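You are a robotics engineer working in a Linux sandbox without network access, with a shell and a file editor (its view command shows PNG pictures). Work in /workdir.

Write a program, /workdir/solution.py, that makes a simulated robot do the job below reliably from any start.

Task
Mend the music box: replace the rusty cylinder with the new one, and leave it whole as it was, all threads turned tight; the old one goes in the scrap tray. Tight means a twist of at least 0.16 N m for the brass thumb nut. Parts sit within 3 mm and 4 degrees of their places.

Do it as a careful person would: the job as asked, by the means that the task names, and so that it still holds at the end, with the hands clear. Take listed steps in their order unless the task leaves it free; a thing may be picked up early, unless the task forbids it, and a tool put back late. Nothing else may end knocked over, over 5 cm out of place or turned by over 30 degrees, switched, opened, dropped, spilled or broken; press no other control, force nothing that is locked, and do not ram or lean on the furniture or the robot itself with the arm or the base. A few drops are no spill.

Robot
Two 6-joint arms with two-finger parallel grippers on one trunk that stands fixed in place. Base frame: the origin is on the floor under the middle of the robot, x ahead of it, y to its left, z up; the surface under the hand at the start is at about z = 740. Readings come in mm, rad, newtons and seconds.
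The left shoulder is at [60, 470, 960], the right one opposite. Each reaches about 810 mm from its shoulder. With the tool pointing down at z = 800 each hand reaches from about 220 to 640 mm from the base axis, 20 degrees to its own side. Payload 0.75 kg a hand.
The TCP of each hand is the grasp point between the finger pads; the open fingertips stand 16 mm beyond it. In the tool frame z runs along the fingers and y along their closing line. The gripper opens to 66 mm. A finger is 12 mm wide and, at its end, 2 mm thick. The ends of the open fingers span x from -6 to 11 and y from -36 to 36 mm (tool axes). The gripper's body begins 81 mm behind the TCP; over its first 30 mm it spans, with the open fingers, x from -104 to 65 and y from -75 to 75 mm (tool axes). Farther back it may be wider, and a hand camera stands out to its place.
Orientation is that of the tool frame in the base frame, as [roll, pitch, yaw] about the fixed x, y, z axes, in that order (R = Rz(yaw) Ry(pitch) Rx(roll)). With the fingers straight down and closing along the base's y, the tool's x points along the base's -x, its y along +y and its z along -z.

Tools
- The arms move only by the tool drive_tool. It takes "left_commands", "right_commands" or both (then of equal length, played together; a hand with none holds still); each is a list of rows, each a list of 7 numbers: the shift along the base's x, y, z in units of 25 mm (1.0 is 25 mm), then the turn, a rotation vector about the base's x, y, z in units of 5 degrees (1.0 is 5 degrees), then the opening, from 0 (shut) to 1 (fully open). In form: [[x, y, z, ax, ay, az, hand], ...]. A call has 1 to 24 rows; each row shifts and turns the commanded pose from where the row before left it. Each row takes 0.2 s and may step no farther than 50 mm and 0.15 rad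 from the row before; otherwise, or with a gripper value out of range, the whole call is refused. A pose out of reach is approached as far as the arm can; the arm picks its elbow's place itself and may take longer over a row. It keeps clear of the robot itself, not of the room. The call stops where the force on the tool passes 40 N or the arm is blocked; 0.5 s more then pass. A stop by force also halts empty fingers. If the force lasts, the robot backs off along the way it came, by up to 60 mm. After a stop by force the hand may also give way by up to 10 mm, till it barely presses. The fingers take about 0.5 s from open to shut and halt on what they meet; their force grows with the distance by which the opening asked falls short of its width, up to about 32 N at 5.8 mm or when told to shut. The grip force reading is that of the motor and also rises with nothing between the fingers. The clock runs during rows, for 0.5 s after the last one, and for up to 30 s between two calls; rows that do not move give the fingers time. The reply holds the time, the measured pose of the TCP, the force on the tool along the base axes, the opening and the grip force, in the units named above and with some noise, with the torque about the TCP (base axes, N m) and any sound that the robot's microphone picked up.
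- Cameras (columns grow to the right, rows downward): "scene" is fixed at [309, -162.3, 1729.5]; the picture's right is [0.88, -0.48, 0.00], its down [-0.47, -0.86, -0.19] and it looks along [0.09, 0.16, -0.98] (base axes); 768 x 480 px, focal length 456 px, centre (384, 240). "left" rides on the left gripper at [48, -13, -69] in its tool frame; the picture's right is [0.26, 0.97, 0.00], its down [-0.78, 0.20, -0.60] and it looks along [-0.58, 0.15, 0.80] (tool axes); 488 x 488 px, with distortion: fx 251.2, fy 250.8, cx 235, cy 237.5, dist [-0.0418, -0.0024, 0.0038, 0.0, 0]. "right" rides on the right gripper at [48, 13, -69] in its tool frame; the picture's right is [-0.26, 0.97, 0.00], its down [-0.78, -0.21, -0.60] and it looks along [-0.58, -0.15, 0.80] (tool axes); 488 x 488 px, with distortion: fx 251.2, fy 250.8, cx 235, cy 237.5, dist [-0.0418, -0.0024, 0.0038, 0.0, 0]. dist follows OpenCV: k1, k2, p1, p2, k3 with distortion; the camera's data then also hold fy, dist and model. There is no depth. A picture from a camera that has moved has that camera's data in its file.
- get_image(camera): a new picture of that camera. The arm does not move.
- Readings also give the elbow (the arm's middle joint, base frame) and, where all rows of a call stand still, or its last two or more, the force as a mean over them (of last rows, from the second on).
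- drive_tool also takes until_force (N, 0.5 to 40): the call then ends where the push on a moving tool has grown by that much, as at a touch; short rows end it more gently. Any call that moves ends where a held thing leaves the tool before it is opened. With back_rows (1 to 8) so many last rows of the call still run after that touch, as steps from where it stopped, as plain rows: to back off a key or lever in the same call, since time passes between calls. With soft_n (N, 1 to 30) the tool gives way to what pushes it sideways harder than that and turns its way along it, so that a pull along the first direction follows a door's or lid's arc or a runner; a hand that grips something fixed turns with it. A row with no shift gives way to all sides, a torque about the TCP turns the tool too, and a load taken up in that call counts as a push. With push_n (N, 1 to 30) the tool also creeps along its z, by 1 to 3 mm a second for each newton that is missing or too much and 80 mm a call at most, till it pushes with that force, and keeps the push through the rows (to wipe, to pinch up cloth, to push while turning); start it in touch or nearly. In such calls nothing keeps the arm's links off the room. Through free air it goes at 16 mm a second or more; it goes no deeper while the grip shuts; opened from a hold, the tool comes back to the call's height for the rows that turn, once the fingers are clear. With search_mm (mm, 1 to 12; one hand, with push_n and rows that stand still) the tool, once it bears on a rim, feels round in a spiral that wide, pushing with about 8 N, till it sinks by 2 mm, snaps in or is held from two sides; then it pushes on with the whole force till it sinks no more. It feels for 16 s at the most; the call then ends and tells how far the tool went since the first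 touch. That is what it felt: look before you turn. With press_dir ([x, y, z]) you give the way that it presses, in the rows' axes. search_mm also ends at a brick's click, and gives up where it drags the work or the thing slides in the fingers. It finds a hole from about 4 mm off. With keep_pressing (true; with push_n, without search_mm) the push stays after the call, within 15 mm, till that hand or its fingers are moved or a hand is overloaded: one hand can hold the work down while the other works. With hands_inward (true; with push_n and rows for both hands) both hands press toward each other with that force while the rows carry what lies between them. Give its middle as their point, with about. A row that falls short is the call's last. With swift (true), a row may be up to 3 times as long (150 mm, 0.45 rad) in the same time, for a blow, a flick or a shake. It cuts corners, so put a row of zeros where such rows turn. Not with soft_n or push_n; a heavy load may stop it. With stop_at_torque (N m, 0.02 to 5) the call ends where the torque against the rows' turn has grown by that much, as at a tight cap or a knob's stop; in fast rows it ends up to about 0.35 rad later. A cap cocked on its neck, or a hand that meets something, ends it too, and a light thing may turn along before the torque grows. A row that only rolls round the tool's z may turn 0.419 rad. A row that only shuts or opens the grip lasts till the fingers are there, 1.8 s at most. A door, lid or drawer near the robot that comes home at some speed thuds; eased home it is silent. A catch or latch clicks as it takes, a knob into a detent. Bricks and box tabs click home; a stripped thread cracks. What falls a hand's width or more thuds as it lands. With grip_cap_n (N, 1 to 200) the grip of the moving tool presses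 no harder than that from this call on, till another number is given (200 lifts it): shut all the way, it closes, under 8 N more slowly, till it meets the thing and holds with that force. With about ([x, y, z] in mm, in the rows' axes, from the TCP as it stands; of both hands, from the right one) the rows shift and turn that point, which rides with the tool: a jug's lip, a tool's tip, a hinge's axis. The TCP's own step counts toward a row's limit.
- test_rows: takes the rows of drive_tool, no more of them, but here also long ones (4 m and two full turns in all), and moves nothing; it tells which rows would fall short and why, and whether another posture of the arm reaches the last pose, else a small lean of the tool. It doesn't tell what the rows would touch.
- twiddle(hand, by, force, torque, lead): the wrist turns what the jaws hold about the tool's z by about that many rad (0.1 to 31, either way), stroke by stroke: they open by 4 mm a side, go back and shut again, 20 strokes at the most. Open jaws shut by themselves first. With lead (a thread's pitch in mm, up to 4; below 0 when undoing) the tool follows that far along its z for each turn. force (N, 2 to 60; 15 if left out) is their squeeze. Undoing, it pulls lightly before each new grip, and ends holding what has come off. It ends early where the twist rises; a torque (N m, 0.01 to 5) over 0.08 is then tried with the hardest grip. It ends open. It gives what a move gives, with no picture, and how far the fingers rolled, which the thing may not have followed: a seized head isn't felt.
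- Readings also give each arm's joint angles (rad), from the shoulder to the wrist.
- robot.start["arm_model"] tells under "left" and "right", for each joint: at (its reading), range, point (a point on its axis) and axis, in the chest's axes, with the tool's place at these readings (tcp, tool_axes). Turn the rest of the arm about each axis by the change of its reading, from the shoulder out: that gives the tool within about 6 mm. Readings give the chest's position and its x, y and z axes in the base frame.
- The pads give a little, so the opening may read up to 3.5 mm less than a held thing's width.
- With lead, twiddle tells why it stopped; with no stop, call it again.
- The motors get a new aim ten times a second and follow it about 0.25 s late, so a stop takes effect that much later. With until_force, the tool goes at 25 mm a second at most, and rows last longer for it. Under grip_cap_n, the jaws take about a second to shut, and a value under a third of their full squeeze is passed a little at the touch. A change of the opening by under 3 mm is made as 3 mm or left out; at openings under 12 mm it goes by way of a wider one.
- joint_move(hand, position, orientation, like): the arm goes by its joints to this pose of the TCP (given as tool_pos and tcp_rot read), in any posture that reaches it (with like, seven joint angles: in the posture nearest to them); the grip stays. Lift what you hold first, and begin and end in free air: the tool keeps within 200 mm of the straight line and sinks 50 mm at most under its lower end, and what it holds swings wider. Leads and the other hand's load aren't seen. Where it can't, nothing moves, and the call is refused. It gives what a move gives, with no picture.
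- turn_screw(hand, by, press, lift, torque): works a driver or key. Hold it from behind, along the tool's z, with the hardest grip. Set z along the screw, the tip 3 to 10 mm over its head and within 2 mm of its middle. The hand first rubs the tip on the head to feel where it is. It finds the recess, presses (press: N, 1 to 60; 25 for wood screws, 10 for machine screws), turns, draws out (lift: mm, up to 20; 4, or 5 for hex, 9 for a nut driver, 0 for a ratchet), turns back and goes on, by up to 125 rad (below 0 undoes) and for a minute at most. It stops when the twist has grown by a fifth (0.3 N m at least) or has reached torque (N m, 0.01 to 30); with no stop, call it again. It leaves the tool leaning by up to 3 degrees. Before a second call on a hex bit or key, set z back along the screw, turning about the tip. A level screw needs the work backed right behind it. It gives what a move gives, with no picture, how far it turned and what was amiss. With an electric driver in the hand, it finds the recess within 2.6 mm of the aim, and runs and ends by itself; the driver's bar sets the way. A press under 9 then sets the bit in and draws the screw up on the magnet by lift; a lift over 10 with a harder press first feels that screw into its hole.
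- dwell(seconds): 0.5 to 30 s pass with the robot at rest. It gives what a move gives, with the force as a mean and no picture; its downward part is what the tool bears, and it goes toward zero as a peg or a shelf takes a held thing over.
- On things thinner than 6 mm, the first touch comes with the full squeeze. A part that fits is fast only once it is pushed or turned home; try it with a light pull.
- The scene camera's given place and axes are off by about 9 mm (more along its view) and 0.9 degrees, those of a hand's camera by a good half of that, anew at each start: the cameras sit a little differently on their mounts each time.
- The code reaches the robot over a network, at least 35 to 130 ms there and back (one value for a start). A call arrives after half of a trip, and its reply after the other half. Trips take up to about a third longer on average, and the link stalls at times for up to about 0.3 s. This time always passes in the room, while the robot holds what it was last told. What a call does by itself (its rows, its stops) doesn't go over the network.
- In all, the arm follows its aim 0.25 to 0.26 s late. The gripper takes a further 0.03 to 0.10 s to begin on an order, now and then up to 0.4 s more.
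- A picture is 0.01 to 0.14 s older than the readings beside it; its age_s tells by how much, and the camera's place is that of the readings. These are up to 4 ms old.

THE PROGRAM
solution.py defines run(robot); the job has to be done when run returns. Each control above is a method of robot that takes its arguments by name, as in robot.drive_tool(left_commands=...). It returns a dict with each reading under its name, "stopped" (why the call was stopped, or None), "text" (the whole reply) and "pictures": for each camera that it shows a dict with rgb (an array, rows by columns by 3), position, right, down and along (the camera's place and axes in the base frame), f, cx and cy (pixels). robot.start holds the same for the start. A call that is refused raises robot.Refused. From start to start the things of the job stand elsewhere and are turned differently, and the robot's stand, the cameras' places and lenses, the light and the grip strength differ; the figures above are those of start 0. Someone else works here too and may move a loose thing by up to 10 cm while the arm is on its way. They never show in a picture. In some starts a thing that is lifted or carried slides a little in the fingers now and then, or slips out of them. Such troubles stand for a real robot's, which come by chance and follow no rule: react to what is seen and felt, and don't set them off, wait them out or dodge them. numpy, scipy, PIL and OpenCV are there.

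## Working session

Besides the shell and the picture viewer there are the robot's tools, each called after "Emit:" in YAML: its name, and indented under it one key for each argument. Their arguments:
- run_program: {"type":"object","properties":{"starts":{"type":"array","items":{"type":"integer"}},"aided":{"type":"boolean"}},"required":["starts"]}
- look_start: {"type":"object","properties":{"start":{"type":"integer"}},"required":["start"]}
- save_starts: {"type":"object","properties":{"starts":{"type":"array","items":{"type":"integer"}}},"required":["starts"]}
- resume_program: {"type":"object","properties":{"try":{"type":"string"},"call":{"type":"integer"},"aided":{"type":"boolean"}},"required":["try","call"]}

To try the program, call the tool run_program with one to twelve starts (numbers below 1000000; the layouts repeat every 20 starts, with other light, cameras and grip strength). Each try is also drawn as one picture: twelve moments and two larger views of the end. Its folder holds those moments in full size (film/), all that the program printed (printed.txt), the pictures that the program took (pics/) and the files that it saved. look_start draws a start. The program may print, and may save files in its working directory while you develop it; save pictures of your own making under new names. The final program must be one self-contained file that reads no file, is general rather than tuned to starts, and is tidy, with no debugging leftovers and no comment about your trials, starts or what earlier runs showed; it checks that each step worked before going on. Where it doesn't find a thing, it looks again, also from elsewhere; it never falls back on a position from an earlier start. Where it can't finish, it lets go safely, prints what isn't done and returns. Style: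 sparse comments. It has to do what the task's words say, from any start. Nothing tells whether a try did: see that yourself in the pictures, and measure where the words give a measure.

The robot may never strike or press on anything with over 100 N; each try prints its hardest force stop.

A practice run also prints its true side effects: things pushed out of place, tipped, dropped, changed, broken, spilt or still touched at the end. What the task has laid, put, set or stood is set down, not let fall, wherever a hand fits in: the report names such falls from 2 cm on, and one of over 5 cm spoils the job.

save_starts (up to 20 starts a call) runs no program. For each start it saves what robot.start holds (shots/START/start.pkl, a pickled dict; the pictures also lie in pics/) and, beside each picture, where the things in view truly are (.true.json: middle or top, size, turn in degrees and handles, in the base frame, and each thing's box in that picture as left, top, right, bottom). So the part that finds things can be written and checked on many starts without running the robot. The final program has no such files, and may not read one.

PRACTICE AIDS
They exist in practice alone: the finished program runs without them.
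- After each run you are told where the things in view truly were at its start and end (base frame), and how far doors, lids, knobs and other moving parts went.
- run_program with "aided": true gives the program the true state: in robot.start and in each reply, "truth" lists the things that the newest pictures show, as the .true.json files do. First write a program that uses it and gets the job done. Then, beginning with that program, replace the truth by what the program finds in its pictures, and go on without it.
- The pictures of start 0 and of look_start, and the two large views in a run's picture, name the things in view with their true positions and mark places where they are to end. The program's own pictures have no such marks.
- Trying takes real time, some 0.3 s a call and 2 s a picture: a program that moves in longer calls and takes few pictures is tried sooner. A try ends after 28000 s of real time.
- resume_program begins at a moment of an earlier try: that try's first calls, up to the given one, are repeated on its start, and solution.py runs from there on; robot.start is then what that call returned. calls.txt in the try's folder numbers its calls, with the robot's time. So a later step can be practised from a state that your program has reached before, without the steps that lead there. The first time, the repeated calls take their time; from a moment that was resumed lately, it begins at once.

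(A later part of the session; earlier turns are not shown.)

Emit:
run_program:
  starts: [432,433,434,435,436,437,438,439,440,441,442,443]
  aided: true

```text
start 432: the program ran to its end; ended at 1162 s after 913 calls; force stops 0; side effects: none; picture: runs/066_start432/film.png
truly, at the start (base frame, mm): walnut music box case middle [369.0, 196.0, 788.0], turned -68.0 degrees; new cylinder middle [282.0, -122.0, 767.0], turned -89.0 degrees; steel bridge middle [377.0, 211.0, 830.0], turned -68.0 degrees; glazed cover middle [365.0, 206.0, 832.0], turned -68.0 degrees; brass thumb nut middle [345.0, 286.0, 836.0], turned -68.0 degrees; brass thumb nut middle [408.0, 135.0, 836.0], turned -68.0 degrees; rusty cylinder middle [377.0, 211.0, 815.0], turned -68.0 degrees; scrap tray top [431.0, -89.0, 750.0], turned 120.0 degrees; scrap tray middle [431.0, -89.0, 759.0], turned 120.0 degrees; blue craft board middle [357.0, 119.0, 755.0], turned -89.0 degrees; music box leaflet middle [684.0, 63.0, 873.0], turned -96.0 degrees
truly, at the end (base frame, mm): walnut music box case middle [354.0, 200.0, 788.0], turned -69.0 degrees; new cylinder middle [361.0, 215.0, 815.0], turned -69.0 degrees; steel bridge middle [362.0, 214.0, 830.0], turned -69.0 degrees; glazed cover middle [350.0, 209.0, 832.0], turned -69.0 degrees; brass thumb nut middle [332.0, 291.0, 836.0], turned 3.0 degrees; brass thumb nut middle [390.0, 137.0, 836.0], turned -14.0 degrees; rusty cylinder middle [431.0, -88.0, 765.0], turned -61.0 degrees; scrap tray top [431.0, -89.0, 750.0], turned 120.0 degrees; blue craft board middle [357.0, 119.0, 755.0], turned -89.0 degrees; scrap tray middle [431.0, -89.0, 759.0], turned 120.0 degrees; keepsake box middle [545.0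, -500.0, 764.0], turned -90.0 degrees
done 913 1161.5 cpu 41 MB 208

start 433: the program ran to its end; ended at 1166 s after 933 calls; force stops 0; side effects: none; picture: runs/066_start433/film.png
truly, at the start (base frame, mm): walnut music box case middle [493.0, 255.0, 788.0], turned -62.0 degrees; new cylinder middle [378.0, -157.0, 767.0], turned -90.0 degrees; steel bridge middle [499.0, 270.0, 830.0], turned -62.0 degrees; glazed cover middle [488.0, 264.0, 832.0], turned -62.0 degrees; brass thumb nut middle [461.0, 343.0, 836.0], turned -62.0 degrees; brass thumb nut middle [537.0, 197.0, 836.0], turned -62.0 degrees; rusty cylinder middle [499.0, 270.0, 815.0], turned -62.0 degrees; scrap tray top [543.0, -179.0, 750.0], turned -90.0 degrees; blue craft board middle [457.0, 83.0, 755.0], turned -90.0 degrees; scrap tray middle [543.0, -179.0, 759.0], turned -90.0 degrees
truly, at the end (base frame, mm): walnut music box case middle [489.0, 256.0, 788.0], turned -59.0 degrees; new cylinder middle [494.0, 270.0, 815.0], turned -59.0 degrees; steel bridge middle [494.0, 271.0, 830.0], turned -60.0 degrees; glazed cover middle [483.0, 265.0, 832.0], turned -60.0 degrees; brass thumb nut middle [452.0, 342.0, 836.0], turned 3.0 degrees; brass thumb nut middle [536.0, 201.0, 836.0], turned 6.0 degrees; rusty cylinder middle [545.0, -179.0, 765.0], turned -90.0 degrees; scrap tray top [544.0, -179.0, 750.0], turned -90.0 degrees; scrap tray middle [544.0, -179.0, 759.0], turned -90.0 degrees; blue craft board middle [458.0, 83.0, 755.0], turned -90.0 degrees
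done 933 1166.3 cpu 39 MB 201

start 434: the program ran to its end; ended at 1338 s after 1049 calls; force stops 0; side effects: none; picture: runs/066_start434/film.png
truly, at the start (base frame, mm): walnut music box case middle [417.0, 97.0, 788.0], turned -68.0 degrees; new cylinder middle [279.0, -179.0, 767.0], turned -89.0 degrees; steel bridge middle [424.0, 111.0, 830.0], turned -68.0 degrees; glazed cover middle [413.0, 106.0, 832.0], turned -68.0 degrees; brass thumb nut middle [394.0, 187.0, 836.0], turned -68.0 degrees; brass thumb nut middle [455.0, 35.0, 836.0], turned -68.0 degrees; rusty cylinder middle [424.0, 111.0, 815.0], turned -68.0 degrees; scrap tray top [444.0, -200.0, 750.0], turned -89.0 degrees; blue craft board middle [357.0, 62.0, 755.0], turned -89.0 degrees; scrap tray middle [444.0, -200.0, 759.0], turned -89.0 degrees
truly, at the end (base frame, mm): walnut music box case middle [418.0, 97.0, 788.0], turned -68.0 degrees; new cylinder middle [425.0, 110.0, 815.0], turned -68.0 degrees; steel bridge middle [425.0, 112.0, 830.0], turned -69.0 degrees; glazed cover middle [414.0, 106.0, 832.0], turned -68.0 degrees; brass thumb nut middle [395.0, 187.0, 836.0], turned 95.0 degrees; brass thumb nut middle [456.0, 35.0, 836.0], turned -20.0 degrees; rusty cylinder middle [444.0, -198.0, 765.0], turned -90.0 degrees; scrap tray top [444.0, -200.0, 750.0], turned -89.0 degrees; scrap tray middle [444.0, -200.0, 759.0], turned -89.0 degrees; blue craft board middle [357.0, 62.0, 755.0], turned -90.0 degrees; keepsake box middle [545.0, -550.0, 764.0], turned -90.0 degrees
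! mishap in on0 Failed('the thumb nut has slipped from the fingers') call 576
done 1049 1337.6 cpu 56 MB 208

start 435: the program ran to its end; ended at 564 s after 436 calls; force stops 0; side effects: none; picture: runs/066_start435/film.png
truly, at the start (base frame, mm): walnut music box case middle [439.0, 102.0, 788.0], turned -37.0 degrees; new cylinder middle [361.0, -274.0, 760.0], turned -104.0 degrees; steel bridge middle [438.0, 118.0, 830.0], turned -37.0 degrees; glazed cover middle [431.0, 109.0, 832.0], turned -37.0 degrees; brass thumb nut middle [372.0, 167.0, 836.0], turned -37.0 degrees; brass thumb nut middle [504.0, 69.0, 836.0], turned -37.0 degrees; rusty cylinder middle [438.0, 118.0, 815.0], turned -37.0 degrees; scrap tray top [491.0, -254.0, 750.0], turned -90.0 degrees; blue craft board middle [407.0, 8.0, 755.0], turned -90.0 degrees; scrap tray middle [491.0, -254.0, 759.0], turned -90.0 degrees
truly, at the end (base frame, mm): walnut music box case middle [400.0, 141.0, 788.0], turned -35.0 degrees; new cylinder middle [361.0, -274.0, 761.0], turned -104.0 degrees; steel bridge middle [398.0, 157.0, 830.0], turned -35.0 degrees; glazed cover middle [431.0, 545.0, 787.0], turned -14.0 degrees; brass thumb nut middle [334.0, 342.0, 759.0], turned -146.0 degrees; brass thumb nut middle [372.0, 294.0, 757.0], turned -172.0 degrees; rusty cylinder middle [399.0, 157.0, 815.0], turned -35.0 degrees; scrap tray top [491.0, -254.0, 750.0], turned -90.0 degrees; scrap tray middle [491.0, -254.0, 759.0], turned -90.0 degrees; blue craft board middle [407.0, 8.0, 755.0], turned -90.0 degrees
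! mishap in nut0 Failed('the thumb nut has slipped from the fingers') call 204
! mishap in nut1 Failed('something is in the way of the thumb nut') call 374
FAILED in nut1 Failed('something is in the way of the thumb nut') call 409

start 436: the program ran to its end; ended at 1390 s after 658 calls; force stops 0; side effects: tune drum rusty on the floor; tune drum rusty was dropped, not set down; picture: runs/066_start436/film.png
truly, at the start (base frame, mm): walnut music box case middle [471.0, 38.0, 788.0], turned -107.0 degrees; new cylinder middle [312.0, -207.0, 767.0], turned -92.0 degrees; steel bridge middle [485.0, 45.0, 830.0], turned -107.0 degrees; glazed cover middle [474.0, 48.0, 832.0], turned -107.0 degrees; brass thumb nut middle [509.0, 123.0, 836.0], turned -107.0 degrees; brass thumb nut middle [462.0, -33.0, 836.0], turned -107.0 degrees; rusty cylinder middle [485.0, 45.0, 815.0], turned -107.0 degrees; scrap tray top [476.0, -236.0, 750.0], turned -92.0 degrees; scrap tray middle [476.0, -236.0, 759.0], turned -92.0 degrees; blue craft board middle [401.0, 30.0, 755.0], turned -92.0 degrees
truly, at the end (base frame, mm): walnut music box case middle [396.0, 206.0, 788.0], turned -108.0 degrees; new cylinder middle [312.0, -206.0, 767.0], turned -92.0 degrees; steel bridge middle [375.0, 390.0, 758.0], turned -17.0 degrees; glazed cover middle [444.0, 554.0, 787.0], turned -176.0 degrees; brass thumb nut middle [437.0, 424.0, 759.0], turned 144.0 degrees; brass thumb nut middle [313.0, 307.0, 759.0], turned 153.0 degrees; scrap tray top [476.0, -235.0, 750.0], turned -92.0 degrees; scrap tray middle [476.0, -235.0, 759.0], turned -92.0 degrees; blue craft board middle [401.0, 30.0, 755.0], turned -92.0 degrees
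! mishap in scrap Failed('the rusty cylinder has slipped from the fingers') call 438
FAILED in scrap Failed('the rusty cylinder is not to be found') call 657

start 437: the program ran to its end; ended at 1382 s after 1064 calls; force stops 0; side effects: none; picture: runs/066_start437/film.png
truly, at the start (base frame, mm): walnut music box case middle [396.0, 47.0, 788.0], turned -94.0 degrees; new cylinder middle [347.0, -201.0, 760.0], turned -157.0 degrees; steel bridge middle [409.0, 57.0, 830.0], turned -94.0 degrees; glazed cover middle [397.0, 58.0, 832.0], turned -94.0 degrees; brass thumb nut middle [415.0, 139.0, 836.0], turned -94.0 degrees; brass thumb nut middle [403.0, -25.0, 836.0], turned -94.0 degrees; rusty cylinder middle [409.0, 57.0, 815.0], turned -94.0 degrees; scrap tray top [487.0, -232.0, 750.0], turned -89.0 degrees; scrap tray middle [487.0, -232.0, 759.0], turned -89.0 degrees; blue craft board middle [396.0, 28.0, 755.0], turned -89.0 degrees
truly, at the end (base frame, mm): walnut music box case middle [398.0, 48.0, 788.0], turned -94.0 degrees; new cylinder middle [410.0, 58.0, 815.0], turned -94.0 degrees; steel bridge middle [411.0, 58.0, 830.0], turned -94.0 degrees; glazed cover middle [398.0, 59.0, 832.0], turned -94.0 degrees; brass thumb nut middle [417.0, 140.0, 836.0], turned -95.0 degrees; brass thumb nut middle [405.0, -24.0, 836.0], turned -47.0 degrees; rusty cylinder middle [486.0, -234.0, 765.0], turned -89.0 degrees; scrap tray top [487.0, -232.0, 750.0], turned -89.0 degrees; scrap tray middle [487.0, -232.0, 759.0], turned -89.0 degrees; blue craft board middle [396.0, 28.0, 755.0], turned -89.0 degrees
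! mishap in scrap Failed('the rusty cylinder has slipped from the fingers') call 446
! mishap in on0 Failed('the thumb nut has slipped from the fingers') call 631
done 1064 1381.5 cpu 60 MB 207

start 438: the program ran to its end; ended at 1191 s after 1017 calls; force stops 0; side effects: none; picture: runs/066_start438/film.png
truly, at the start (base frame, mm): walnut music box case middle [473.0, 114.0, 788.0], turned -132.0 degrees; new cylinder middle [372.0, -260.0, 767.0], turned -90.0 degrees; steel bridge middle [489.0, 114.0, 830.0], turned -132.0 degrees; glazed cover middle [480.0, 122.0, 832.0], turned -132.0 degrees; brass thumb nut middle [544.0, 175.0, 836.0], turned -132.0 degrees; brass thumb nut middle [435.0, 53.0, 836.0], turned -132.0 degrees; rusty cylinder middle [489.0, 114.0, 815.0], turned -132.0 degrees; scrap tray top [531.0, -241.0, 750.0], turned -118.0 degrees; blue craft board middle [451.0, -20.0, 755.0], turned -90.0 degrees; scrap tray middle [531.0, -241.0, 759.0], turned -118.0 degrees
truly, at the end (base frame, mm): walnut music box case middle [474.0, 113.0, 788.0], turned -133.0 degrees; new cylinder middle [489.0, 113.0, 815.0], turned -133.0 degrees; steel bridge middle [491.0, 113.0, 830.0], turned -133.0 degrees; glazed cover middle [482.0, 121.0, 832.0], turned -134.0 degrees; brass thumb nut middle [546.0, 172.0, 836.0], turned -4.0 degrees; brass thumb nut middle [433.0, 53.0, 836.0], turned -71.0 degrees; rusty cylinder middle [531.0, -240.0, 765.0], turned -119.0 degrees; scrap tray top [531.0, -242.0, 750.0], turned -118.0 degrees; scrap tray middle [531.0, -242.0, 759.0], turned -118.0 degrees; blue craft board middle [451.0, -20.0, 755.0], turned -90.0 degrees
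done 1017 1191.0 cpu 46 MB 220

start 439: the program ran to its end; ended at 1249 s after 971 calls; force stops 0; side effects: none; picture: runs/066_start439/film.png
truly, at the start (base frame, mm): walnut music box case middle [487.0, 146.0, 788.0], turned -94.0 degrees; new cylinder middle [334.0, -258.0, 767.0], turned -89.0 degrees; steel bridge middle [500.0, 156.0, 830.0], turned -94.0 degrees; glazed cover middle [488.0, 157.0, 832.0], turned -94.0 degrees; brass thumb nut middle [505.0, 238.0, 836.0], turned -94.0 degrees; brass thumb nut middle [494.0, 74.0, 836.0], turned -94.0 degrees; rusty cylinder middle [500.0, 156.0, 815.0], turned -94.0 degrees; scrap tray top [500.0, -278.0, 750.0], turned -89.0 degrees; blue craft board middle [411.0, -17.0, 755.0], turned -89.0 degrees; scrap tray middle [500.0, -278.0, 759.0], turned -89.0 degrees
truly, at the end (base frame, mm): walnut music box case middle [488.0, 147.0, 788.0], turned -94.0 degrees; new cylinder middle [500.0, 156.0, 815.0], turned -94.0 degrees; steel bridge middle [501.0, 156.0, 830.0], turned -94.0 degrees; glazed cover middle [489.0, 158.0, 832.0], turned -94.0 degrees; brass thumb nut middle [506.0, 239.0, 836.0], turned -8.0 degrees; brass thumb nut middle [495.0, 75.0, 836.0], turned 136.0 degrees; rusty cylinder middle [498.0, -276.0, 765.0], turned -89.0 degrees; scrap tray top [500.0, -278.0, 750.0], turned -89.0 degrees; scrap tray middle [500.0, -278.0, 759.0], turned -89.0 degrees; blue craft board middle [412.0, -17.0, 755.0], turned -89.0 degrees
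done 971 1249.3 cpu 44 MB 220

start 440: the program ran to its end; ended at 1360 s after 1047 calls; force stops 0; side effects: none; picture: runs/066_start440/film.png
truly, at the start (base frame, mm): walnut music box case middle [416.0, 78.0, 788.0], turned -99.0 degrees; new cylinder middle [311.0, -214.0, 767.0], turned -90.0 degrees; steel bridge middle [429.0, 86.0, 830.0], turned -99.0 degrees; glazed cover middle [417.0, 88.0, 832.0], turned -99.0 degrees; brass thumb nut middle [443.0, 167.0, 836.0], turned -99.0 degrees; brass thumb nut middle [416.0, 5.0, 836.0], turned -99.0 degrees; rusty cylinder middle [429.0, 86.0, 815.0], turned -99.0 degrees; scrap tray top [476.0, -235.0, 750.0], turned -90.0 degrees; blue craft board middle [389.0, 26.0, 755.0], turned -90.0 degrees; scrap tray middle [476.0, -235.0, 759.0], turned -90.0 degrees; music box leaflet middle [746.0, 138.0, 873.0], turned -74.0 degrees
truly, at the end (base frame, mm): walnut music box case middle [416.0, 76.0, 788.0], turned -104.0 degrees; new cylinder middle [430.0, 83.0, 815.0], turned -104.0 degrees; steel bridge middle [430.0, 83.0, 830.0], turned -104.0 degrees; glazed cover middle [418.0, 87.0, 832.0], turned -104.0 degrees; brass thumb nut middle [450.0, 163.0, 836.0], turned -26.0 degrees; brass thumb nut middle [410.0, 4.0, 836.0], turned -56.0 degrees; rusty cylinder middle [477.0, -235.0, 765.0], turned -90.0 degrees; scrap tray top [477.0, -238.0, 750.0], turned -90.0 degrees; scrap tray middle [477.0, -238.0, 759.0], turned -90.0 degrees; blue craft board middle [390.0, 24.0, 755.0], turned -90.0 degrees; keepsake box middle [595.0, -550.0, 764.0], turned -90.0 degrees
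! mishap in scrap Failed('the rusty cylinder has slipped from the fingers') call 411
done 1047 1360.1 cpu 54 MB 207

start 441: the program ran to its end; ended at 1268 s after 1036 calls; force stops 0; side effects: none; picture: runs/066_start441/film.png
truly, at the start (base frame, mm): walnut music box case middle [409.0, 54.0, 788.0], turned -76.0 degrees; new cylinder middle [342.0, -181.0, 760.0], turned 147.0 degrees; steel bridge middle [418.0, 67.0, 830.0], turned -76.0 degrees; glazed cover middle [407.0, 65.0, 832.0], turned -76.0 degrees; brass thumb nut middle [399.0, 147.0, 836.0], turned -76.0 degrees; brass thumb nut middle [438.0, -12.0, 836.0], turned -76.0 degrees; rusty cylinder middle [418.0, 67.0, 815.0], turned -76.0 degrees; scrap tray top [483.0, -210.0, 750.0], turned -92.0 degrees; blue craft board middle [407.0, 55.0, 755.0], turned -92.0 degrees; scrap tray middle [483.0, -210.0, 759.0], turned -92.0 degrees; music box leaflet middle [725.0, 38.0, 873.0], turned -87.0 degrees
truly, at the end (base frame, mm): walnut music box case middle [411.0, 56.0, 788.0], turned -77.0 degrees; new cylinder middle [420.0, 70.0, 815.0], turned -77.0 degrees; steel bridge middle [420.0, 68.0, 830.0], turned -77.0 degrees; glazed cover middle [410.0, 66.0, 832.0], turned -77.0 degrees; brass thumb nut middle [401.0, 149.0, 836.0], turned -11.0 degrees; brass thumb nut middle [439.0, -11.0, 836.0], turned -11.0 degrees; rusty cylinder middle [481.0, -209.0, 765.0], turned -92.0 degrees; scrap tray top [483.0, -210.0, 750.0], turned -92.0 degrees; scrap tray middle [483.0, -210.0, 759.0], turned -92.0 degrees; blue craft board middle [407.0, 55.0, 755.0], turned -92.0 degrees
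done 1036 1267.8 cpu 48 MB 208

start 442: the program ran to its end; ended at 1251 s after 1036 calls; force stops 0; side effects: none; picture: runs/066_start442/film.png
truly, at the start (base frame, mm): walnut music box case middle [450.0, 35.0, 788.0], turned -86.0 degrees; new cylinder middle [313.0, -199.0, 760.0], turned 167.0 degrees; steel bridge middle [461.0, 46.0, 830.0], turned -86.0 degrees; glazed cover middle [450.0, 45.0, 832.0], turned -86.0 degrees; brass thumb nut middle [456.0, 128.0, 836.0], turned -86.0 degrees; brass thumb nut middle [467.0, -36.0, 836.0], turned -86.0 degrees; rusty cylinder middle [461.0, 46.0, 815.0], turned -86.0 degrees; scrap tray top [444.0, -223.0, 750.0], turned -90.0 degrees; blue craft board middle [361.0, 40.0, 755.0], turned -90.0 degrees; scrap tray middle [444.0, -223.0, 759.0], turned -90.0 degrees; music box leaflet middle [667.0, -32.0, 873.0], turned -88.0 degrees
truly, at the end (base frame, mm): walnut music box case middle [451.0, 36.0, 788.0], turned -86.0 degrees; new cylinder middle [462.0, 48.0, 815.0], turned -86.0 degrees; steel bridge middle [462.0, 48.0, 830.0], turned -86.0 degrees; glazed cover middle [451.0, 46.0, 832.0], turned -86.0 degrees; brass thumb nut middle [457.0, 129.0, 836.0], turned -15.0 degrees; brass thumb nut middle [468.0, -35.0, 836.0], turned -23.0 degrees; rusty cylinder middle [443.0, -222.0, 765.0], turned 90.0 degrees; scrap tray top [444.0, -223.0, 750.0], turned -90.0 degrees; scrap tray middle [444.0, -223.0, 759.0], turned -90.0 degrees; blue craft board middle [361.0, 40.0, 755.0], turned -90.0 degrees; keepsake box middle [545.0, -550.0, 764.0], turned -90.0 degrees
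done 1036 1250.6 cpu 49 MB 220

start 443: the program ran to its end; ended at 1238 s after 992 calls; force stops 0; side effects: none; picture: runs/066_start443/film.png
truly, at the start (base frame, mm): walnut music box case middle [434.0, 101.0, 788.0], turned -52.0 degrees; new cylinder middle [332.0, -157.0, 767.0], turned -89.0 degrees; steel bridge middle [437.0, 116.0, 830.0], turned -52.0 degrees; glazed cover middle [428.0, 109.0, 832.0], turned -52.0 degrees; brass thumb nut middle [386.0, 181.0, 836.0], turned -52.0 degrees; brass thumb nut middle [488.0, 52.0, 836.0], turned -52.0 degrees; rusty cylinder middle [437.0, 116.0, 815.0], turned -52.0 degrees; scrap tray top [498.0, -175.0, 750.0], turned -89.0 degrees; scrap tray middle [498.0, -175.0, 759.0], turned -89.0 degrees; blue craft board middle [407.0, 85.0, 755.0], turned -89.0 degrees; music box leaflet middle [734.0, 64.0, 873.0], turned -87.0 degrees
truly, at the end (base frame, mm): walnut music box case middle [435.0, 101.0, 788.0], turned -52.0 degrees; new cylinder middle [438.0, 116.0, 815.0], turned -52.0 degrees; steel bridge middle [439.0, 116.0, 830.0], turned -52.0 degrees; glazed cover middle [429.0, 108.0, 832.0], turned -52.0 degrees; brass thumb nut middle [387.0, 181.0, 836.0], turned -20.0 degrees; brass thumb nut middle [489.0, 52.0, 836.0], turned -34.0 degrees; rusty cylinder middle [497.0, -174.0, 765.0], turned -89.0 degrees; scrap tray top [498.0, -174.0, 750.0], turned -89.0 degrees; scrap tray middle [498.0, -174.0, 759.0], turned -89.0 degrees; blue craft board middle [407.0, 85.0, 755.0], turned -89.0 degrees; keepsake box middle [595.0, -500.0, 764.0], turned -90.0 degrees
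done 992 1238.2 cpu 44 MB 201
```

```bash
cd /workdir && cat dev.py && python3 digest.py 066_start435 066_start436
```

```text
# development loader: executes src/*.py in one namespace
import glob,os,pickle,numpy as np
np.set_printoptions(precision=2,suppress=True,linewidth=200)
for _f in sorted(glob.glob('/workdir/src/*.py')):
    exec(compile(open(_f).read(),_f,'exec'),globals())
VIEWS=[]
import builtins
LOGF=[None]
def say(*a): builtins.print(*a); print(*a) if LOGF[0] else None
def print(*a,**k):
    if LOGF[0]: builtins.print(*a,file=LOGF[0],flush=True)
    else: builtins.print(*a,**k)
def tofile(): LOGF[0]=open('log.txt','w')
_look=Arm.look
def _dlook(self,view=None):
    v=_look(self,view); v.tag=''; v.hand=self.name; VIEWS.append(None)
    d={k:x for k,x in v.__dict__.items() if k not in ('smooth','light','free')}; d['rgb']=np.round(d['rgb']).astype(np.uint8)
    os.makedirs('views',exist_ok=True); pickle.dump(d,open('views/%03d.pkl'%(len(VIEWS)-1),'wb'))
    return v
Arm.look=_dlook
def loadview(f):
    v=View.__new__(View); v.__dict__.update(pickle.load(open(f,'rb')))
    v.rgb=v.rgb.astype(np.float32); v.smooth=cv2.GaussianBlur(v.rgb.astype(np.float32),(0,0),0.8); v.light=cv2.GaussianBlur(v.smooth.mean(2),(0,0),6)+20; v.free=np.ones(v.rgb.shape[:2],bool); v.mask_fingers(); return v
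def deg(d): return np.r_[d[:3],np.degrees(d[3:])]
def truth_mat(truth):
    b=[x for x in truth if 'board' in x['name']][0]
    B=flat(*b['centre'][:2],0,np.radians(b['yaw']+90))*Pose((0,-10,0))
    out={}
    for x in truth:
        if 'centre' in x: out.setdefault(x['name'],B.inv()*flat(*x['centre'],np.radians(x['yaw'])))
    return B,out
def save(a,path):
    cv2.imwrite(path,np.ascontiguousarray(a[...,::-1]).astype(np.uint8))

def overlay(v,items,scale=2,crop=None,gamma=0.7):
    im=cv2.resize((255*(v.rgb/255.)**gamma).astype(np.uint8),None,fx=scale,fy=scale,interpolation=cv2.INTER_CUBIC)
    allp=[]
    for i,(sh,po) in enumerate(items):
        s=Sighting(v,sh,po,items[:i]+items[i+1:],1)
        for u in (s.uv+0.5)*scale-0.5:
            cv2.circle(im,(int(round(u[0]*16)),int(round(u[1]*16))),12,[(0,255,0),(255,0,255),(0,255,255),(255,0,0)][i%4],-1,cv2.LINE_AA,4)
    if crop is not None:
        c=(v.project(crop[0])*scale).astype(int); h=crop[1]
        im=cv2.copyMakeBorder(im,h,h,h,h,0); c=np.clip(c,0,int(488*scale)); im=im[c[1]:c[1]+2*h,c[0]:c[0]+2*h]
    return im
def sheet(ims,cols,path='/workdir/v/o1.png'):
    ims=list(ims)+[np.zeros_like(ims[0])]*(-len(ims)%cols)
    save(np.vstack([np.hstack(ims[i:i+cols]) for i in range(0,len(ims),cols)]),path)
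class Counter:
    def __init__(s,robot,n=0): s._r=robot; s.n=n; s.start=robot.start; s.Refused=robot.Refused; s.log=[]
    def __getattr__(s,k):
        f=getattr(s._r,k)
        def g(**a):
            s.n+=1; r=f(**a)
            if 'truth' in r: s.truth=r['truth']
            return r
        return g
def checkpoint(name,cell,*state):
    r=cell.robot; rd=cell.reading; cell.robot=None; cell.reading={k:v for k,v in rd.items() if k!='pictures'}
    pickle.dump((r.n,len(VIEWS),cell,state),open(f'ck_{name}.pkl','wb')); cell.robot=r; cell.reading=rd
    print(f'== checkpoint {name} call {r.n} t {rd["t"]}')
def restore(path,robot):
    n,nv,cell,state=pickle.load(open('/workdir/runs/'+path,'rb')); cell.robot=Counter(robot,n); VIEWS.extend([None]*nv)
    return (cell,)+state

# ---- logging hooks
LOG=[]
def _wrap(cls,name,post=None,pre=None):
    f=getattr(cls,name)
    def g(self,*a,**k):
        if pre: pre(self,*a,**k)
        r=f(self,*a,**k)
        if post: post(self,r,*a,**k)
        return r
    setattr(cls,name,g)
def _fitlog(self,r,part,views,guess,spread,frame=None):
    d=deg(r.pose.minus(guess))
    print('   fit v%d %-8s s%.1f share %.2f n %3d d %5.1f %5.1f %5.1f | %5.1f %5.1f %5.1f'%(len(VIEWS)-1,part.name[:8],spread[0],r.share,r.count,*d))
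_wrap(Bench,'fit',_fitlog)
def _calllog(self,r,method,**k):
    p=self.pose; F=r[self.name+'_force']; T=r[self.name+'_torque']
    rows=k.get(self.name+'_commands',[])
    print('  c%d t%.0f %s n%d p %6.1f %6.1f %6.1f tilt %.1f q5 %5.2f op %.1f F %5.1f %5.1f %5.1f Tz %5.2f %s'%(self.cell.robot.n,r['t'],self.name[0],len(rows),*p.p,180-np.degrees(p.tilt),self.q[5],self.opening,*F,T[2],r['stopped'] or ''))
_wrap(Arm,'call',_calllog)
for _n in ('travel','reach_for','pick','put','seat','creep','find','let_go','lift'):
    _wrap(Bench,_n,pre=lambda self,arm,*a,_n=_n,**k: print(' >',_n,arm.name[0],*[getattr(x,'name',None) or (np.round(x.p,1) if isinstance(x,Pose) else '') for x in a]))
_wrap(Bench,'creep',post=lambda s,r,*a,**k: print(' < creep left %.1f'%r))
_fg=fit_grid; _last=[0,0,np.zeros(6)]
def fit_grid(rays,normals,pose,prior,*a):
    r=_fg(rays,normals,pose,prior,*a)
    if r[2]>=_last[0]: _last[:]=r[2],r[3],r[0].minus(prior)
    return r
def _clr(*a,**k): _last[:]=0,0,np.zeros(6)
_wrap(Arm,'look',pre=_clr,post=lambda s,v,*a,**k: print('  look v%d grid %d %.2f'%(len(VIEWS)-1,*_last[:2]),deg(_last[2])))
def ck(name,job):
    cell=job.cell; r=cell.robot; rd=cell.reading; cell.robot=None; cell.reading={k:v for k,v in rd.items() if k!='pictures'}
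    vs=[a.__dict__.pop('view',None) for a in cell.arms]
    pickle.dump((r.n,len(VIEWS),job),open(f'ck_{name}.pkl','wb'))
    for a,v in zip(cell.arms,vs): a.view=v
    cell.robot=r; cell.reading=rd
    print(f'== checkpoint {name} call {r.n} t {rd["t"]}')
def unck(path,robot):
    n,nv,job=pickle.load(open(glob.glob('/workdir/runs/'+path)[0],'rb')); job.cell.robot=Counter(robot,n); VIEWS.extend([None]*nv)
    shapes={'case':CASE,'cover':COVER,'bridge':BRIDGE,'thumb nut':NUT,'rusty cylinder':CYLINDER,'new cylinder':CYLINDER,'scrap tray':TRAY}
    import unittest.mock as m
    with m.patch.dict(globals(),{'Cell':lambda r:job.cell}): fresh=Job(None)
    for p,f in zip(job.parts,fresh.parts):
        for k,x in f.__dict__.items():
            if k not in ('carrier','local','lost','grip'): setattr(p,k,x)
        p.__dict__.setdefault('lost',False); p.__dict__.setdefault('grip',None)
    for k,x in fresh.__dict__.items(): job.__dict__.setdefault(k,x)
    for a in job.cell.arms:
        if not hasattr(a,'gains'): a.gains=np.ones(3)
        if not hasattr(a,'axis_samples'): a.axis,a.axis_samples=a.chain(a.aim)[0].R[:,2],0
    return job
import traceback
NAMES='survey open slid nut0 nut1 bridge scrap new bridge2 on0 on1 back cover end'.split()
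def _guard(j,name,step):
    def g():
        try: return step()
        except Exception as e:
            print(traceback.format_exc()); say('! mishap in',name,repr(e),'call',j.cell.robot.n); j.nm=getattr(j,'nm',0)+1; ck('mishap%d'%j.nm,j); raise
    return g
def play(j,after=None,until=None):
    steps=list(zip(NAMES,[s for _,s in j.steps()]))
    for name,step in steps[NAMES.index(after)+1 if after else 0:NAMES.index(until)+1 if until else None]:
        try: j.attempt(_guard(j,name,step))
        except Failed as e:
            print(traceback.format_exc()); say('FAILED in',name,repr(e),'call',j.cell.robot.n); ck('fail',j)
            j.give_up()
            return
        ck(name,j)
    import time,resource; say('done',j.cell.robot.n,j.cell.reading['t'],'cpu %.0f'%time.process_time(),'MB',resource.getrusage(0).ru_maxrss//1000)
_wrap(Bench,'find',post=lambda s,r,arm,part,*a: print('! found',part.name,part.pose(part.middle),'tilt %.0f'%np.degrees(part.pose.tilt)))

_wrap(Job,'regrip',post=lambda s,r,*a: print('height',r))
_wrap(Job,'tighten',post=lambda s,r,idle: print('twists [%.3f] idle %.3f grip'%(r,idle),s.arm.get('finger_force')))
_wrap(Bench,'examine',post=lambda s,r,arm,part,point: [print('! examine %s n%d %.2f t%.0f'%(part.name,f.count,f.share,np.degrees(f.pose.tilt)),f.pose(part.middle)) for f,_ in r])
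===== 066_start435
survey 40 FIND ex n340 0.64 t0  FIND ex n939 0.48 t1  FIND ex n1166 0.59 t0  | open 70 R | slid 109 R | mishap1 204 R h0.3 h1.3 h2.2 left-1.9 h3.2 h3.9 h4.8 h5.7 h6.5 STOP c204 in row 7 (left hand): the held thing left the tool; the commanded pos ! mishap in nut0 Failed('the thumb nut has slipped from the fingers') call 204 | nut0 246 FIND ex n487 0.61 t0  R | mishap2 374 R h0.2 h1.2 h2.2 h3.0 h4.1 h5.1 h5.9 h6.4 [v57 thumb nu s2 0.09 0 -1 -2 0 0 0] [v57 thumb nu s8 0.34 4 -11 10 0 0 0] left10.0 ! mishap in nut1 Failed('something is in the way of the thumb nut') call 374 | fail 409 left9.8 [v59 thumb nu s8 0.26 -0 0 0 0 0 0] left9.8 left9.8 [v61 thumb nu s2 0.25 0 -0 0 0 0 0] [v61 thumb nu s8 0.25 0 -0 0 0 0 0] left6.5 left8.6 FAILED in nut1 Failed('something is in the way of the thumb nut') call 409 | [v63 thumb nu s2 0.23 0 -1 1 0 0 0] [v63 thumb nu s8 0.23 0 -1 1 0 0 0] left9.8 left34.4
===== 066_start436
survey 40 FIND ex n353 0.66 t0  FIND ex n845 0.51 t0  FIND ex n1223 0.63 t0  | open 70 R | slid 148 R | nut0 259 R h0.5 h1.4 h2.3 h3.2 h4.2 h5.0 h6.1 h6.6 | nut1 387 R h0.5 h1.7 h2.5 h3.5 h4.3 left-1.7 h5.2 h5.9 h6.7 | bridge 418 R | mishap1 438 R STOP c438 in row 13 (left hand): the held thing left the tool; the commanded po ! mishap in scrap Failed('the rusty cylinder has slipped from the fingers') call 438 | fail 657 FIND FIND FIND FIND FIND FAILED in scrap Failed('the rusty cylinder is not to be found') call 657 | 
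```

View /workdir/runs/066_start435/film.png

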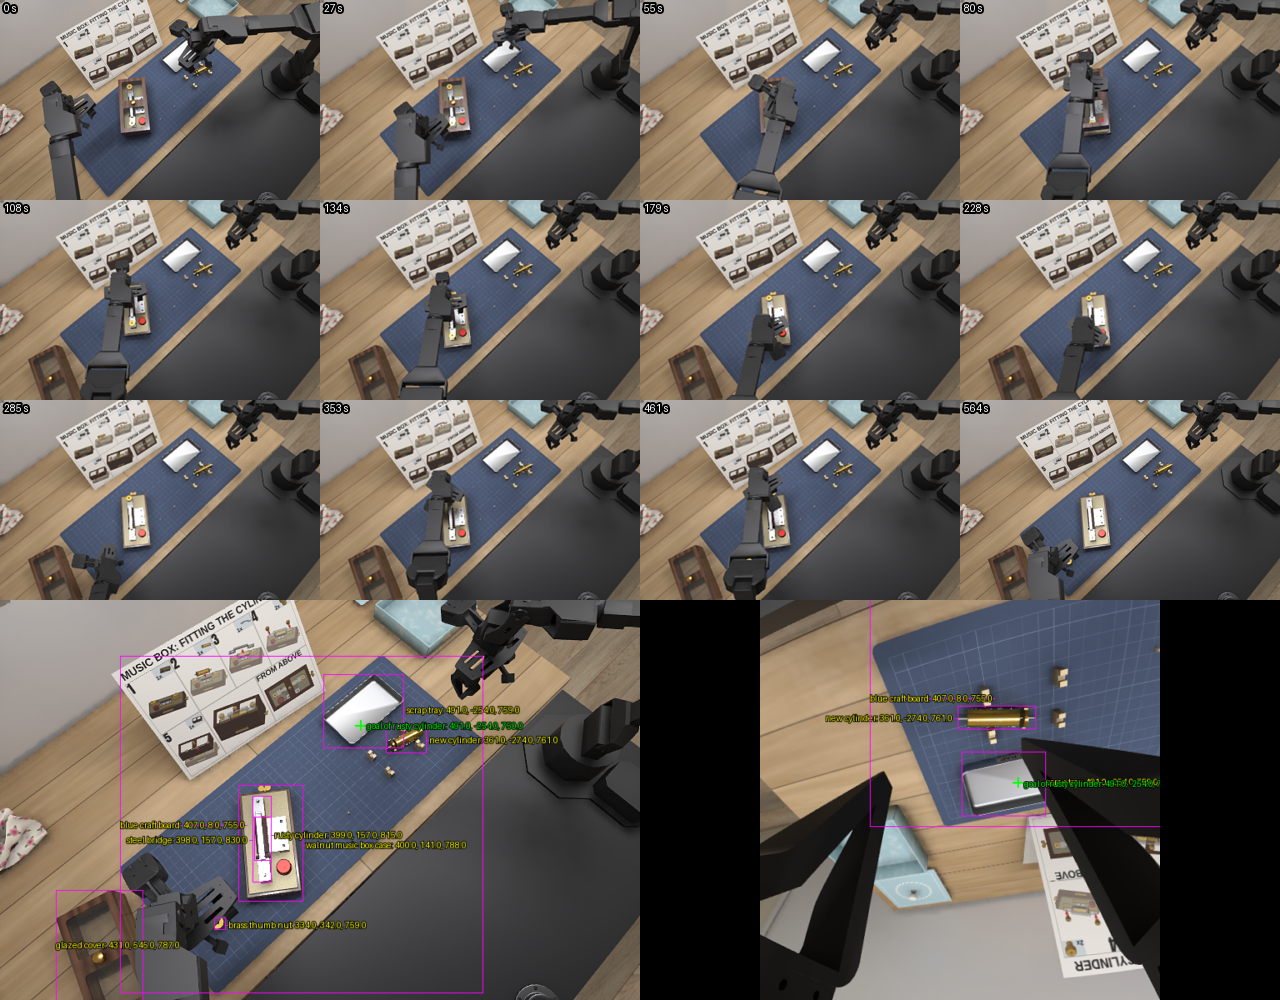

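View /workdir/runs/066_start436/film.png

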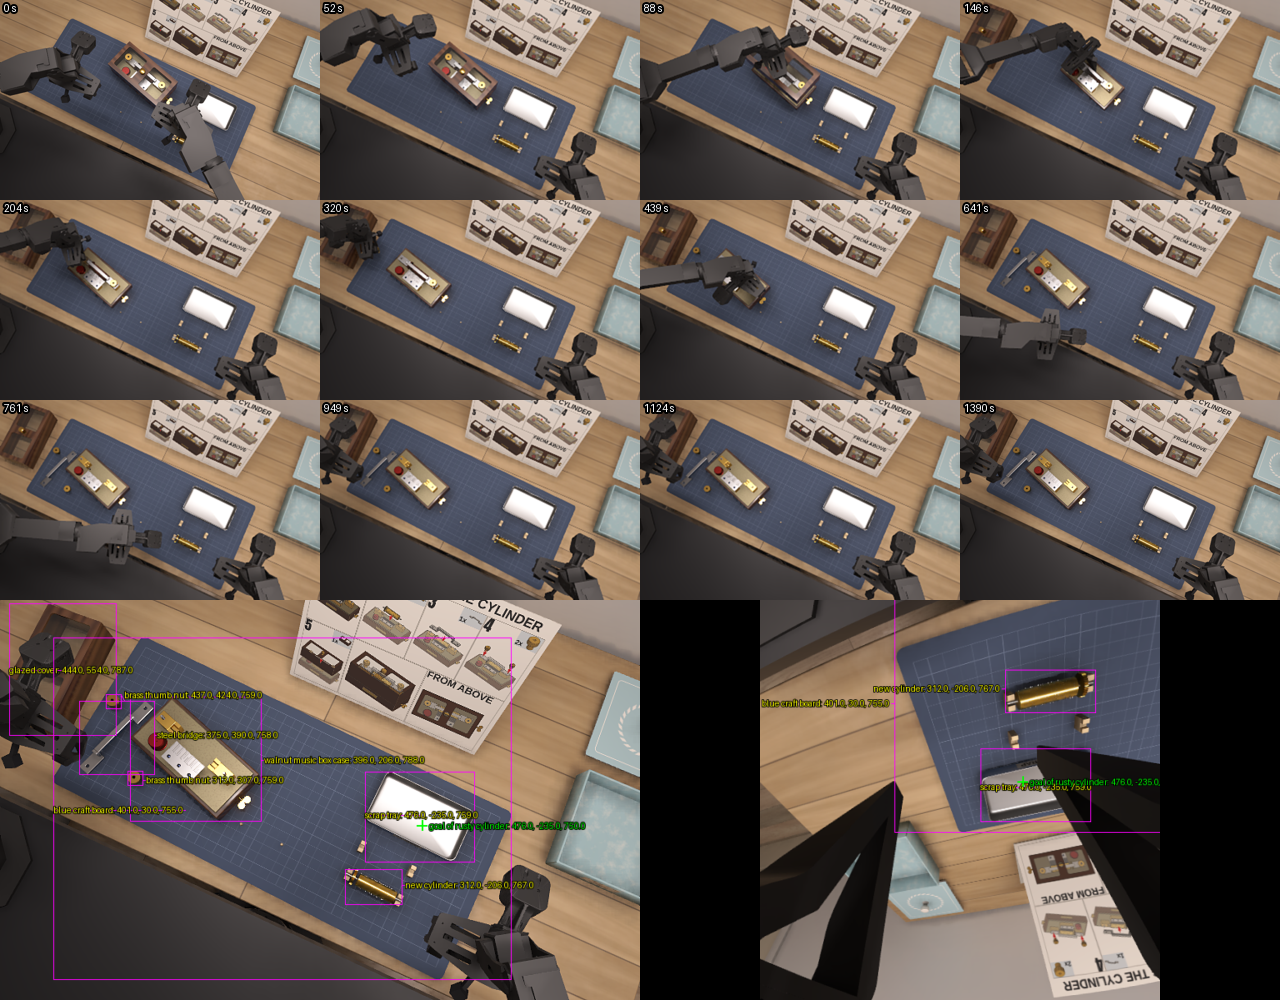

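```bash
cd /workdir && grep -n "c34[5-9] \|c35[0-9] " runs/066_start435/log.txt | head -3; awk '/c352 /,/c395 /' runs/066_start435/log.txt | grep -v "^  File\|^    [a-z]" | cut -c1-200 | head -120
```

```text
701:  c345 t453 l n14 p   58.3  112.1  858.7 tilt 0.8 q5  2.63 op 24.5 F  -0.8   0.8   9.8 Tz -0.07 
702:  c346 t453 l n1 p   58.2  112.1  858.8 tilt 0.7 q5  2.64 op 24.5 F   0.8  -0.9  -2.9 Tz -0.06 
703:  c347 t454 l n1 p   58.1  112.1  858.8 tilt 0.7 q5  2.64 op 24.5 F   1.8  -2.9  -9.0 Tz -0.01 
```

```bash
cd /workdir && awk '/checkpoint bridge/,/c445 /' runs/066_start436/log.txt | grep -v "^  File\|^    [a-z]" | cut -c1-260 | head -90; ls runs/066_start436/film | head -30
```

```text
== checkpoint bridge call 418 t 546.9
 > pick l rusty cylinder 
 > reach_for l rusty cylinder  
 > travel l [ 38.1 180.  874.5]
  c419 t548 l n2 p  -38.0  369.0  874.2 tilt 0.2 q5 -0.05 op 65.9 F   0.5   0.2  -2.0 Tz  0.02 
  c420 t552 l n15 p   37.2  179.9  869.6 tilt 32.4 q5 -1.31 op 65.9 F  -5.3   3.5   0.4 Tz -0.03 
  c421 t553 l n1 p   37.9  179.7  872.1 tilt 32.3 q5 -1.32 op 65.9 F   1.0  -0.7  -1.7 Tz -0.03 
  look v74 grid 2904 0.98 [-0.56 -0.32  0.07 -0.01 -0.04  0.02]
   fit v74 case     s4.0 share 0.55 n 450 d   0.1   0.0   0.0 |   0.0   0.0  -0.1
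  c423 t554 l n5 p   20.1  185.0  844.5 tilt 32.2 q5 -1.33 op 37.9 F   6.1  -4.1  -1.7 Tz -0.03 
  look v75 grid 2043 0.98 [-0.47 -0.03  0.18  0.02 -0.08  0.05]
   fit v75 case     s2.0 share 0.56 n 356 d  -0.2   0.1   0.0 |   0.0   0.0   0.1
  c425 t556 l n5 p   13.9  186.2  836.0 tilt 31.9 q5 -1.33 op 37.9 F   5.8  -2.6  -1.0 Tz -0.02 
 > creep l [  7.3 188.7 823.6]    
  c426 t557 l n1 p   12.5  186.8  833.0 tilt 31.9 q5 -1.34 op 37.9 F   5.7  -3.5  -1.2 Tz  0.00 
  c427 t558 l n1 p   11.8  187.2  831.1 tilt 31.9 q5 -1.34 op 37.9 F   6.0  -3.6  -1.1 Tz  0.00 
  c428 t559 l n1 p   11.1  187.6  829.7 tilt 31.9 q5 -1.34 op 37.9 F   5.6  -3.6  -1.5 Tz  0.02 
  c429 t560 l n1 p    9.8  188.3  828.2 tilt 31.9 q5 -1.34 op 37.9 F   5.2  -2.5  -1.7 Tz -0.02 
  c430 t560 l n1 p    8.7  188.8  826.0 tilt 31.9 q5 -1.34 op 37.9 F   5.4  -3.1  -1.5 Tz -0.03 
  c431 t561 l n1 p    7.3  188.9  824.8 tilt 31.9 q5 -1.34 op 37.9 F   5.0  -4.4  -1.1 Tz -0.02 
  c432 t562 l n1 p    7.1  188.7  824.7 tilt 31.8 q5 -1.34 op 37.9 F   4.7  -3.3  -0.8 Tz -0.02 
 < creep left 0.8
  c433 t563 l n1 p    7.2  188.7  824.8 tilt 31.8 q5 -1.34 op 25.3 F   1.0  -1.7   0.0 Tz  0.02 
  look v76 grid 1331 0.96 [ 0.1  -0.26 -0.08 -0.    0.04 -0.01]
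   fit v76 rusty cy s2.0 share 0.46 n 244 d   0.1  -0.8   0.4 |  -0.0   0.0   0.0
 > lift l 
  c435 t565 l n8 p    7.3  189.0  840.0 tilt 31.9 q5 -1.33 op 25.3 F   1.9   0.4  -3.5 Tz  0.02 
  c436 t567 l n5 p    6.9  189.0  864.7 tilt 31.7 q5 -1.32 op 25.3 F  -0.3   0.1  -2.8 Tz  0.00 
 > put l rusty cylinder [-134.  -52.  760.]
 > travel l [-133.8  -53.6  796.3]
  c437 t569 l n1 p    6.6  189.1  877.0 tilt 31.7 q5 -1.33 op 25.3 F   0.9  -0.2  -2.0 Tz  0.00 
  c438 t572 l n17 p -104.1   -2.0  883.9 tilt 7.1 q5 -0.51 op 0.0 F  -0.9   1.6  -0.8 Tz -0.02 stopped in row 13 (left hand): the held thing left the tool; the commanded pose is now the measured one
Traceback (most recent call last):
dev.Failed: the rusty cylinder has slipped from the fingers

! mishap in scrap Failed('the rusty cylinder has slipped from the fingers') call 438
== checkpoint mishap1 call 438 t 572.1
Starting the step over: the rusty cylinder has slipped from the fingers
  c439 t573 l n1 p -103.7   -2.4  884.1 tilt 6.9 q5 -0.51 op 30.0 F   0.6  -0.2   0.0 Tz  0.02 
  c440 t575 l n5 p -101.3   -3.6  913.8 tilt 7.5 q5 -0.51 op 30.0 F   0.0   0.3  -2.3 Tz  0.00 
  c441 t576 l n2 p  -98.8   -6.8  942.5 tilt 7.1 q5 -0.51 op 65.9 F  -2.8   5.1  -0.8 Tz -0.01 
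 > find l rusty cylinder  
 > travel l [-97.6  13.8 931.1]
  c442 t578 l n6 p  -96.6   14.5  928.3 tilt 3.0 q5 -0.04 op 65.9 F   2.8  -5.5  -1.1 Tz  0.00 
  look v77 grid 3995 0.99 [ 0.34  0.17 -0.21 -0.03  0.02  0.02]
   fit v77 rusty cy s5.0 share 0.18 n 338 d  -1.4  -0.7   0.0 |  -0.0   0.0  -0.3
   fit v77 rusty cy s5.0 share 0.20 n 341 d  -3.2  -5.2   0.0 |  -0.0  -0.0   1.8
   fit v77 rusty cy s5.0 share 0.14 n 315 d   1.0   0.3   0.0 |   0.0   0.0   2.4
   fit v77 rusty cy s5.0 share 0.16 n 326 d   0.1   4.0   0.0 |   0.0   0.0   2.5
   fit v77 rusty cy s5.0 share 0.25 n 320 d  -2.4  -5.2   0.0 |  -0.0   0.0   0.2
   fit v77 rusty cy s5.0 share 0.14 n 309 d   1.5  -2.8   0.0 |  -0.0   0.0   2.5
   fit v77 rusty cy s5.0 share 0.23 n 317 d  -2.6  -3.3   0.0 |  -0.0  -0.0   1.6
   fit v77 rusty cy s5.0 share 0.19 n 320 d  -3.6  -0.4   0.0 |  -0.0  -0.0   0.6
   fit v77 rusty cy s5.0 share 0.29 n 341 d  -2.4   0.1   0.0 |  -0.0  -0.0   7.9
   fit v77 rusty cy s5.0 share 0.27 n 318 d  -2.2   1.2   0.0 |  -0.0   0.0   4.7
   fit v77 rusty cy s5.0 share 0.24 n 314 d   7.3  -2.6   0.0 |   0.0  -0.0   8.1
   fit v77 rusty cy s5.0 share 0.30 n 320 d  -0.9  -1.9   8.4 |  -1.2  -4.0  -1.1
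   fit v77 rusty cy s5.0 share 0.33 n 343 d   2.1   2.8 -12.5 |  -0.1  -0.2   0.1
   fit v77 rusty cy s5.0 share 0.20 n 330 d   8.7   6.5  11.0 |   0.2   0.7   1.5
   fit v77 rusty cy s5.0 share 0.16 n 325 d  10.3   8.3  14.1 |  -0.1   0.4   1.0
   fit v77 rusty cy s5.0 share 0.35 n 300 d   0.9  -2.5   2.3 |  -6.9   1.0   4.6
   fit v77 rusty cy s5.0 share 0.28 n 331 d   1.8   2.6   7.1 |   3.5   0.9   1.6
   fit v77 rusty cy s5.0 share 0.16 n 313 d  -3.1  -2.6   0.4 |  -2.6   0.2   1.3
   fit v77 rusty cy s5.0 share 0.21 n 303 d   4.8  -1.4   0.9 |  -4.2   1.0   3.6
   fit v77 rusty cy s5.0 share 0.20 n 307 d   6.5   7.2   5.1 |   6.0   0.7  -0.7
   fit v77 rusty cy s5.0 share 0.17 n 286 d  10.6  11.4  23.2 |   0.6   0.7   1.1
   fit v77 rusty cy s5.0 share 0.18 n 327 d   4.3   3.6   0.2 |   4.3   0.0  -1.5
   fit v77 rusty cy s5.0 share 0.28 n 343 d  -1.0  -1.0  -1.5 |   3.5   1.0   2.2
   fit v77 rusty cy s5.0 share 0.16 n 312 d  -8.3  -8.1 -10.6 |  -3.3   0.2   1.6
   fit v77 rusty cy s5.0 share 0.16 n 313 d  -3.1  -2.6   0.4 |  -2.6   0.2   1.3
   fit v77 rusty cy s5.0 share 0.32 n 298 d   0.2  -3.6  -0.2 |   1.9   0.7   1.9
 > travel l [-93.2 -31.8 927.5]
  c444 t583 l n7 p  -93.8  -32.9  929.7 tilt 7.5 q5  0.66 op 65.9 F  -2.9   3.4  -0.3 Tz  0.03 
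  look v78 grid 4089 0.99 [-0.06  0.52  0.16 -0.05 -0.04  0.  ]
   fit v78 rusty cy s5.0 share 0.18 n 338 d  -1.4  -0.7   0.0 |  -0.0   0.0  -0.3
   fit v78 rusty cy s5.0 share 0.20 n 341 d  -3.2  -5.2   0.0 |  -0.0  -0.0   1.8
   fit v78 rusty cy s5.0 share 0.25 n 320 d  -2.4  -5.2   0.0 |  -0.0   0.0   0.2
   fit v78 rusty cy s5.0 share 0.22 n 326 d  -2.6  -2.1   0.0 |  -0.0  -0.0  -0.8
   fit v78 rusty cy s5.0 share 0.18 n 326 d  -3.7  -2.7   0.0 |  -0.0   0.0  -0.9
   fit v78 rusty cy s5.0 share 0.17 n 345 d  -4.1   0.0   0.0 |  -0.0   0.0   1.1
   fit v78 rusty cy s5.0 share 0.23 n 317 d  -2.6  -3.3   0.0 |  -0.0  -0.0   1.6
   fit v78 rusty cy s5.0 share 0.19 n 320 d  -3.6  -0.4   0.0 |  -0.0  -0.0   0.6
   fit v78 rusty cy s5.0 share 0.27 n 320 d   1.6  -3.4   4.3 |  -5.5  -0.2   1.8
   fit v78 rusty cy s5.0 share 0.27 n 325 d   2.3   1.0   7.3 |  -3.2  -0.2   0.8
   fit v78 rusty cy s5.0 share 0.31 n 387 d   1.0  -5.4  -7.6 |  -0.2   1.2   1.4
00_0s.png
01_52s.png
02_88s.png
03_146s.png
04_204s.png
05_320s.png
06_439s.png
07_641s.png
08_761s.png
09_949s.png
10_1124s.png
11_1390s.png
```

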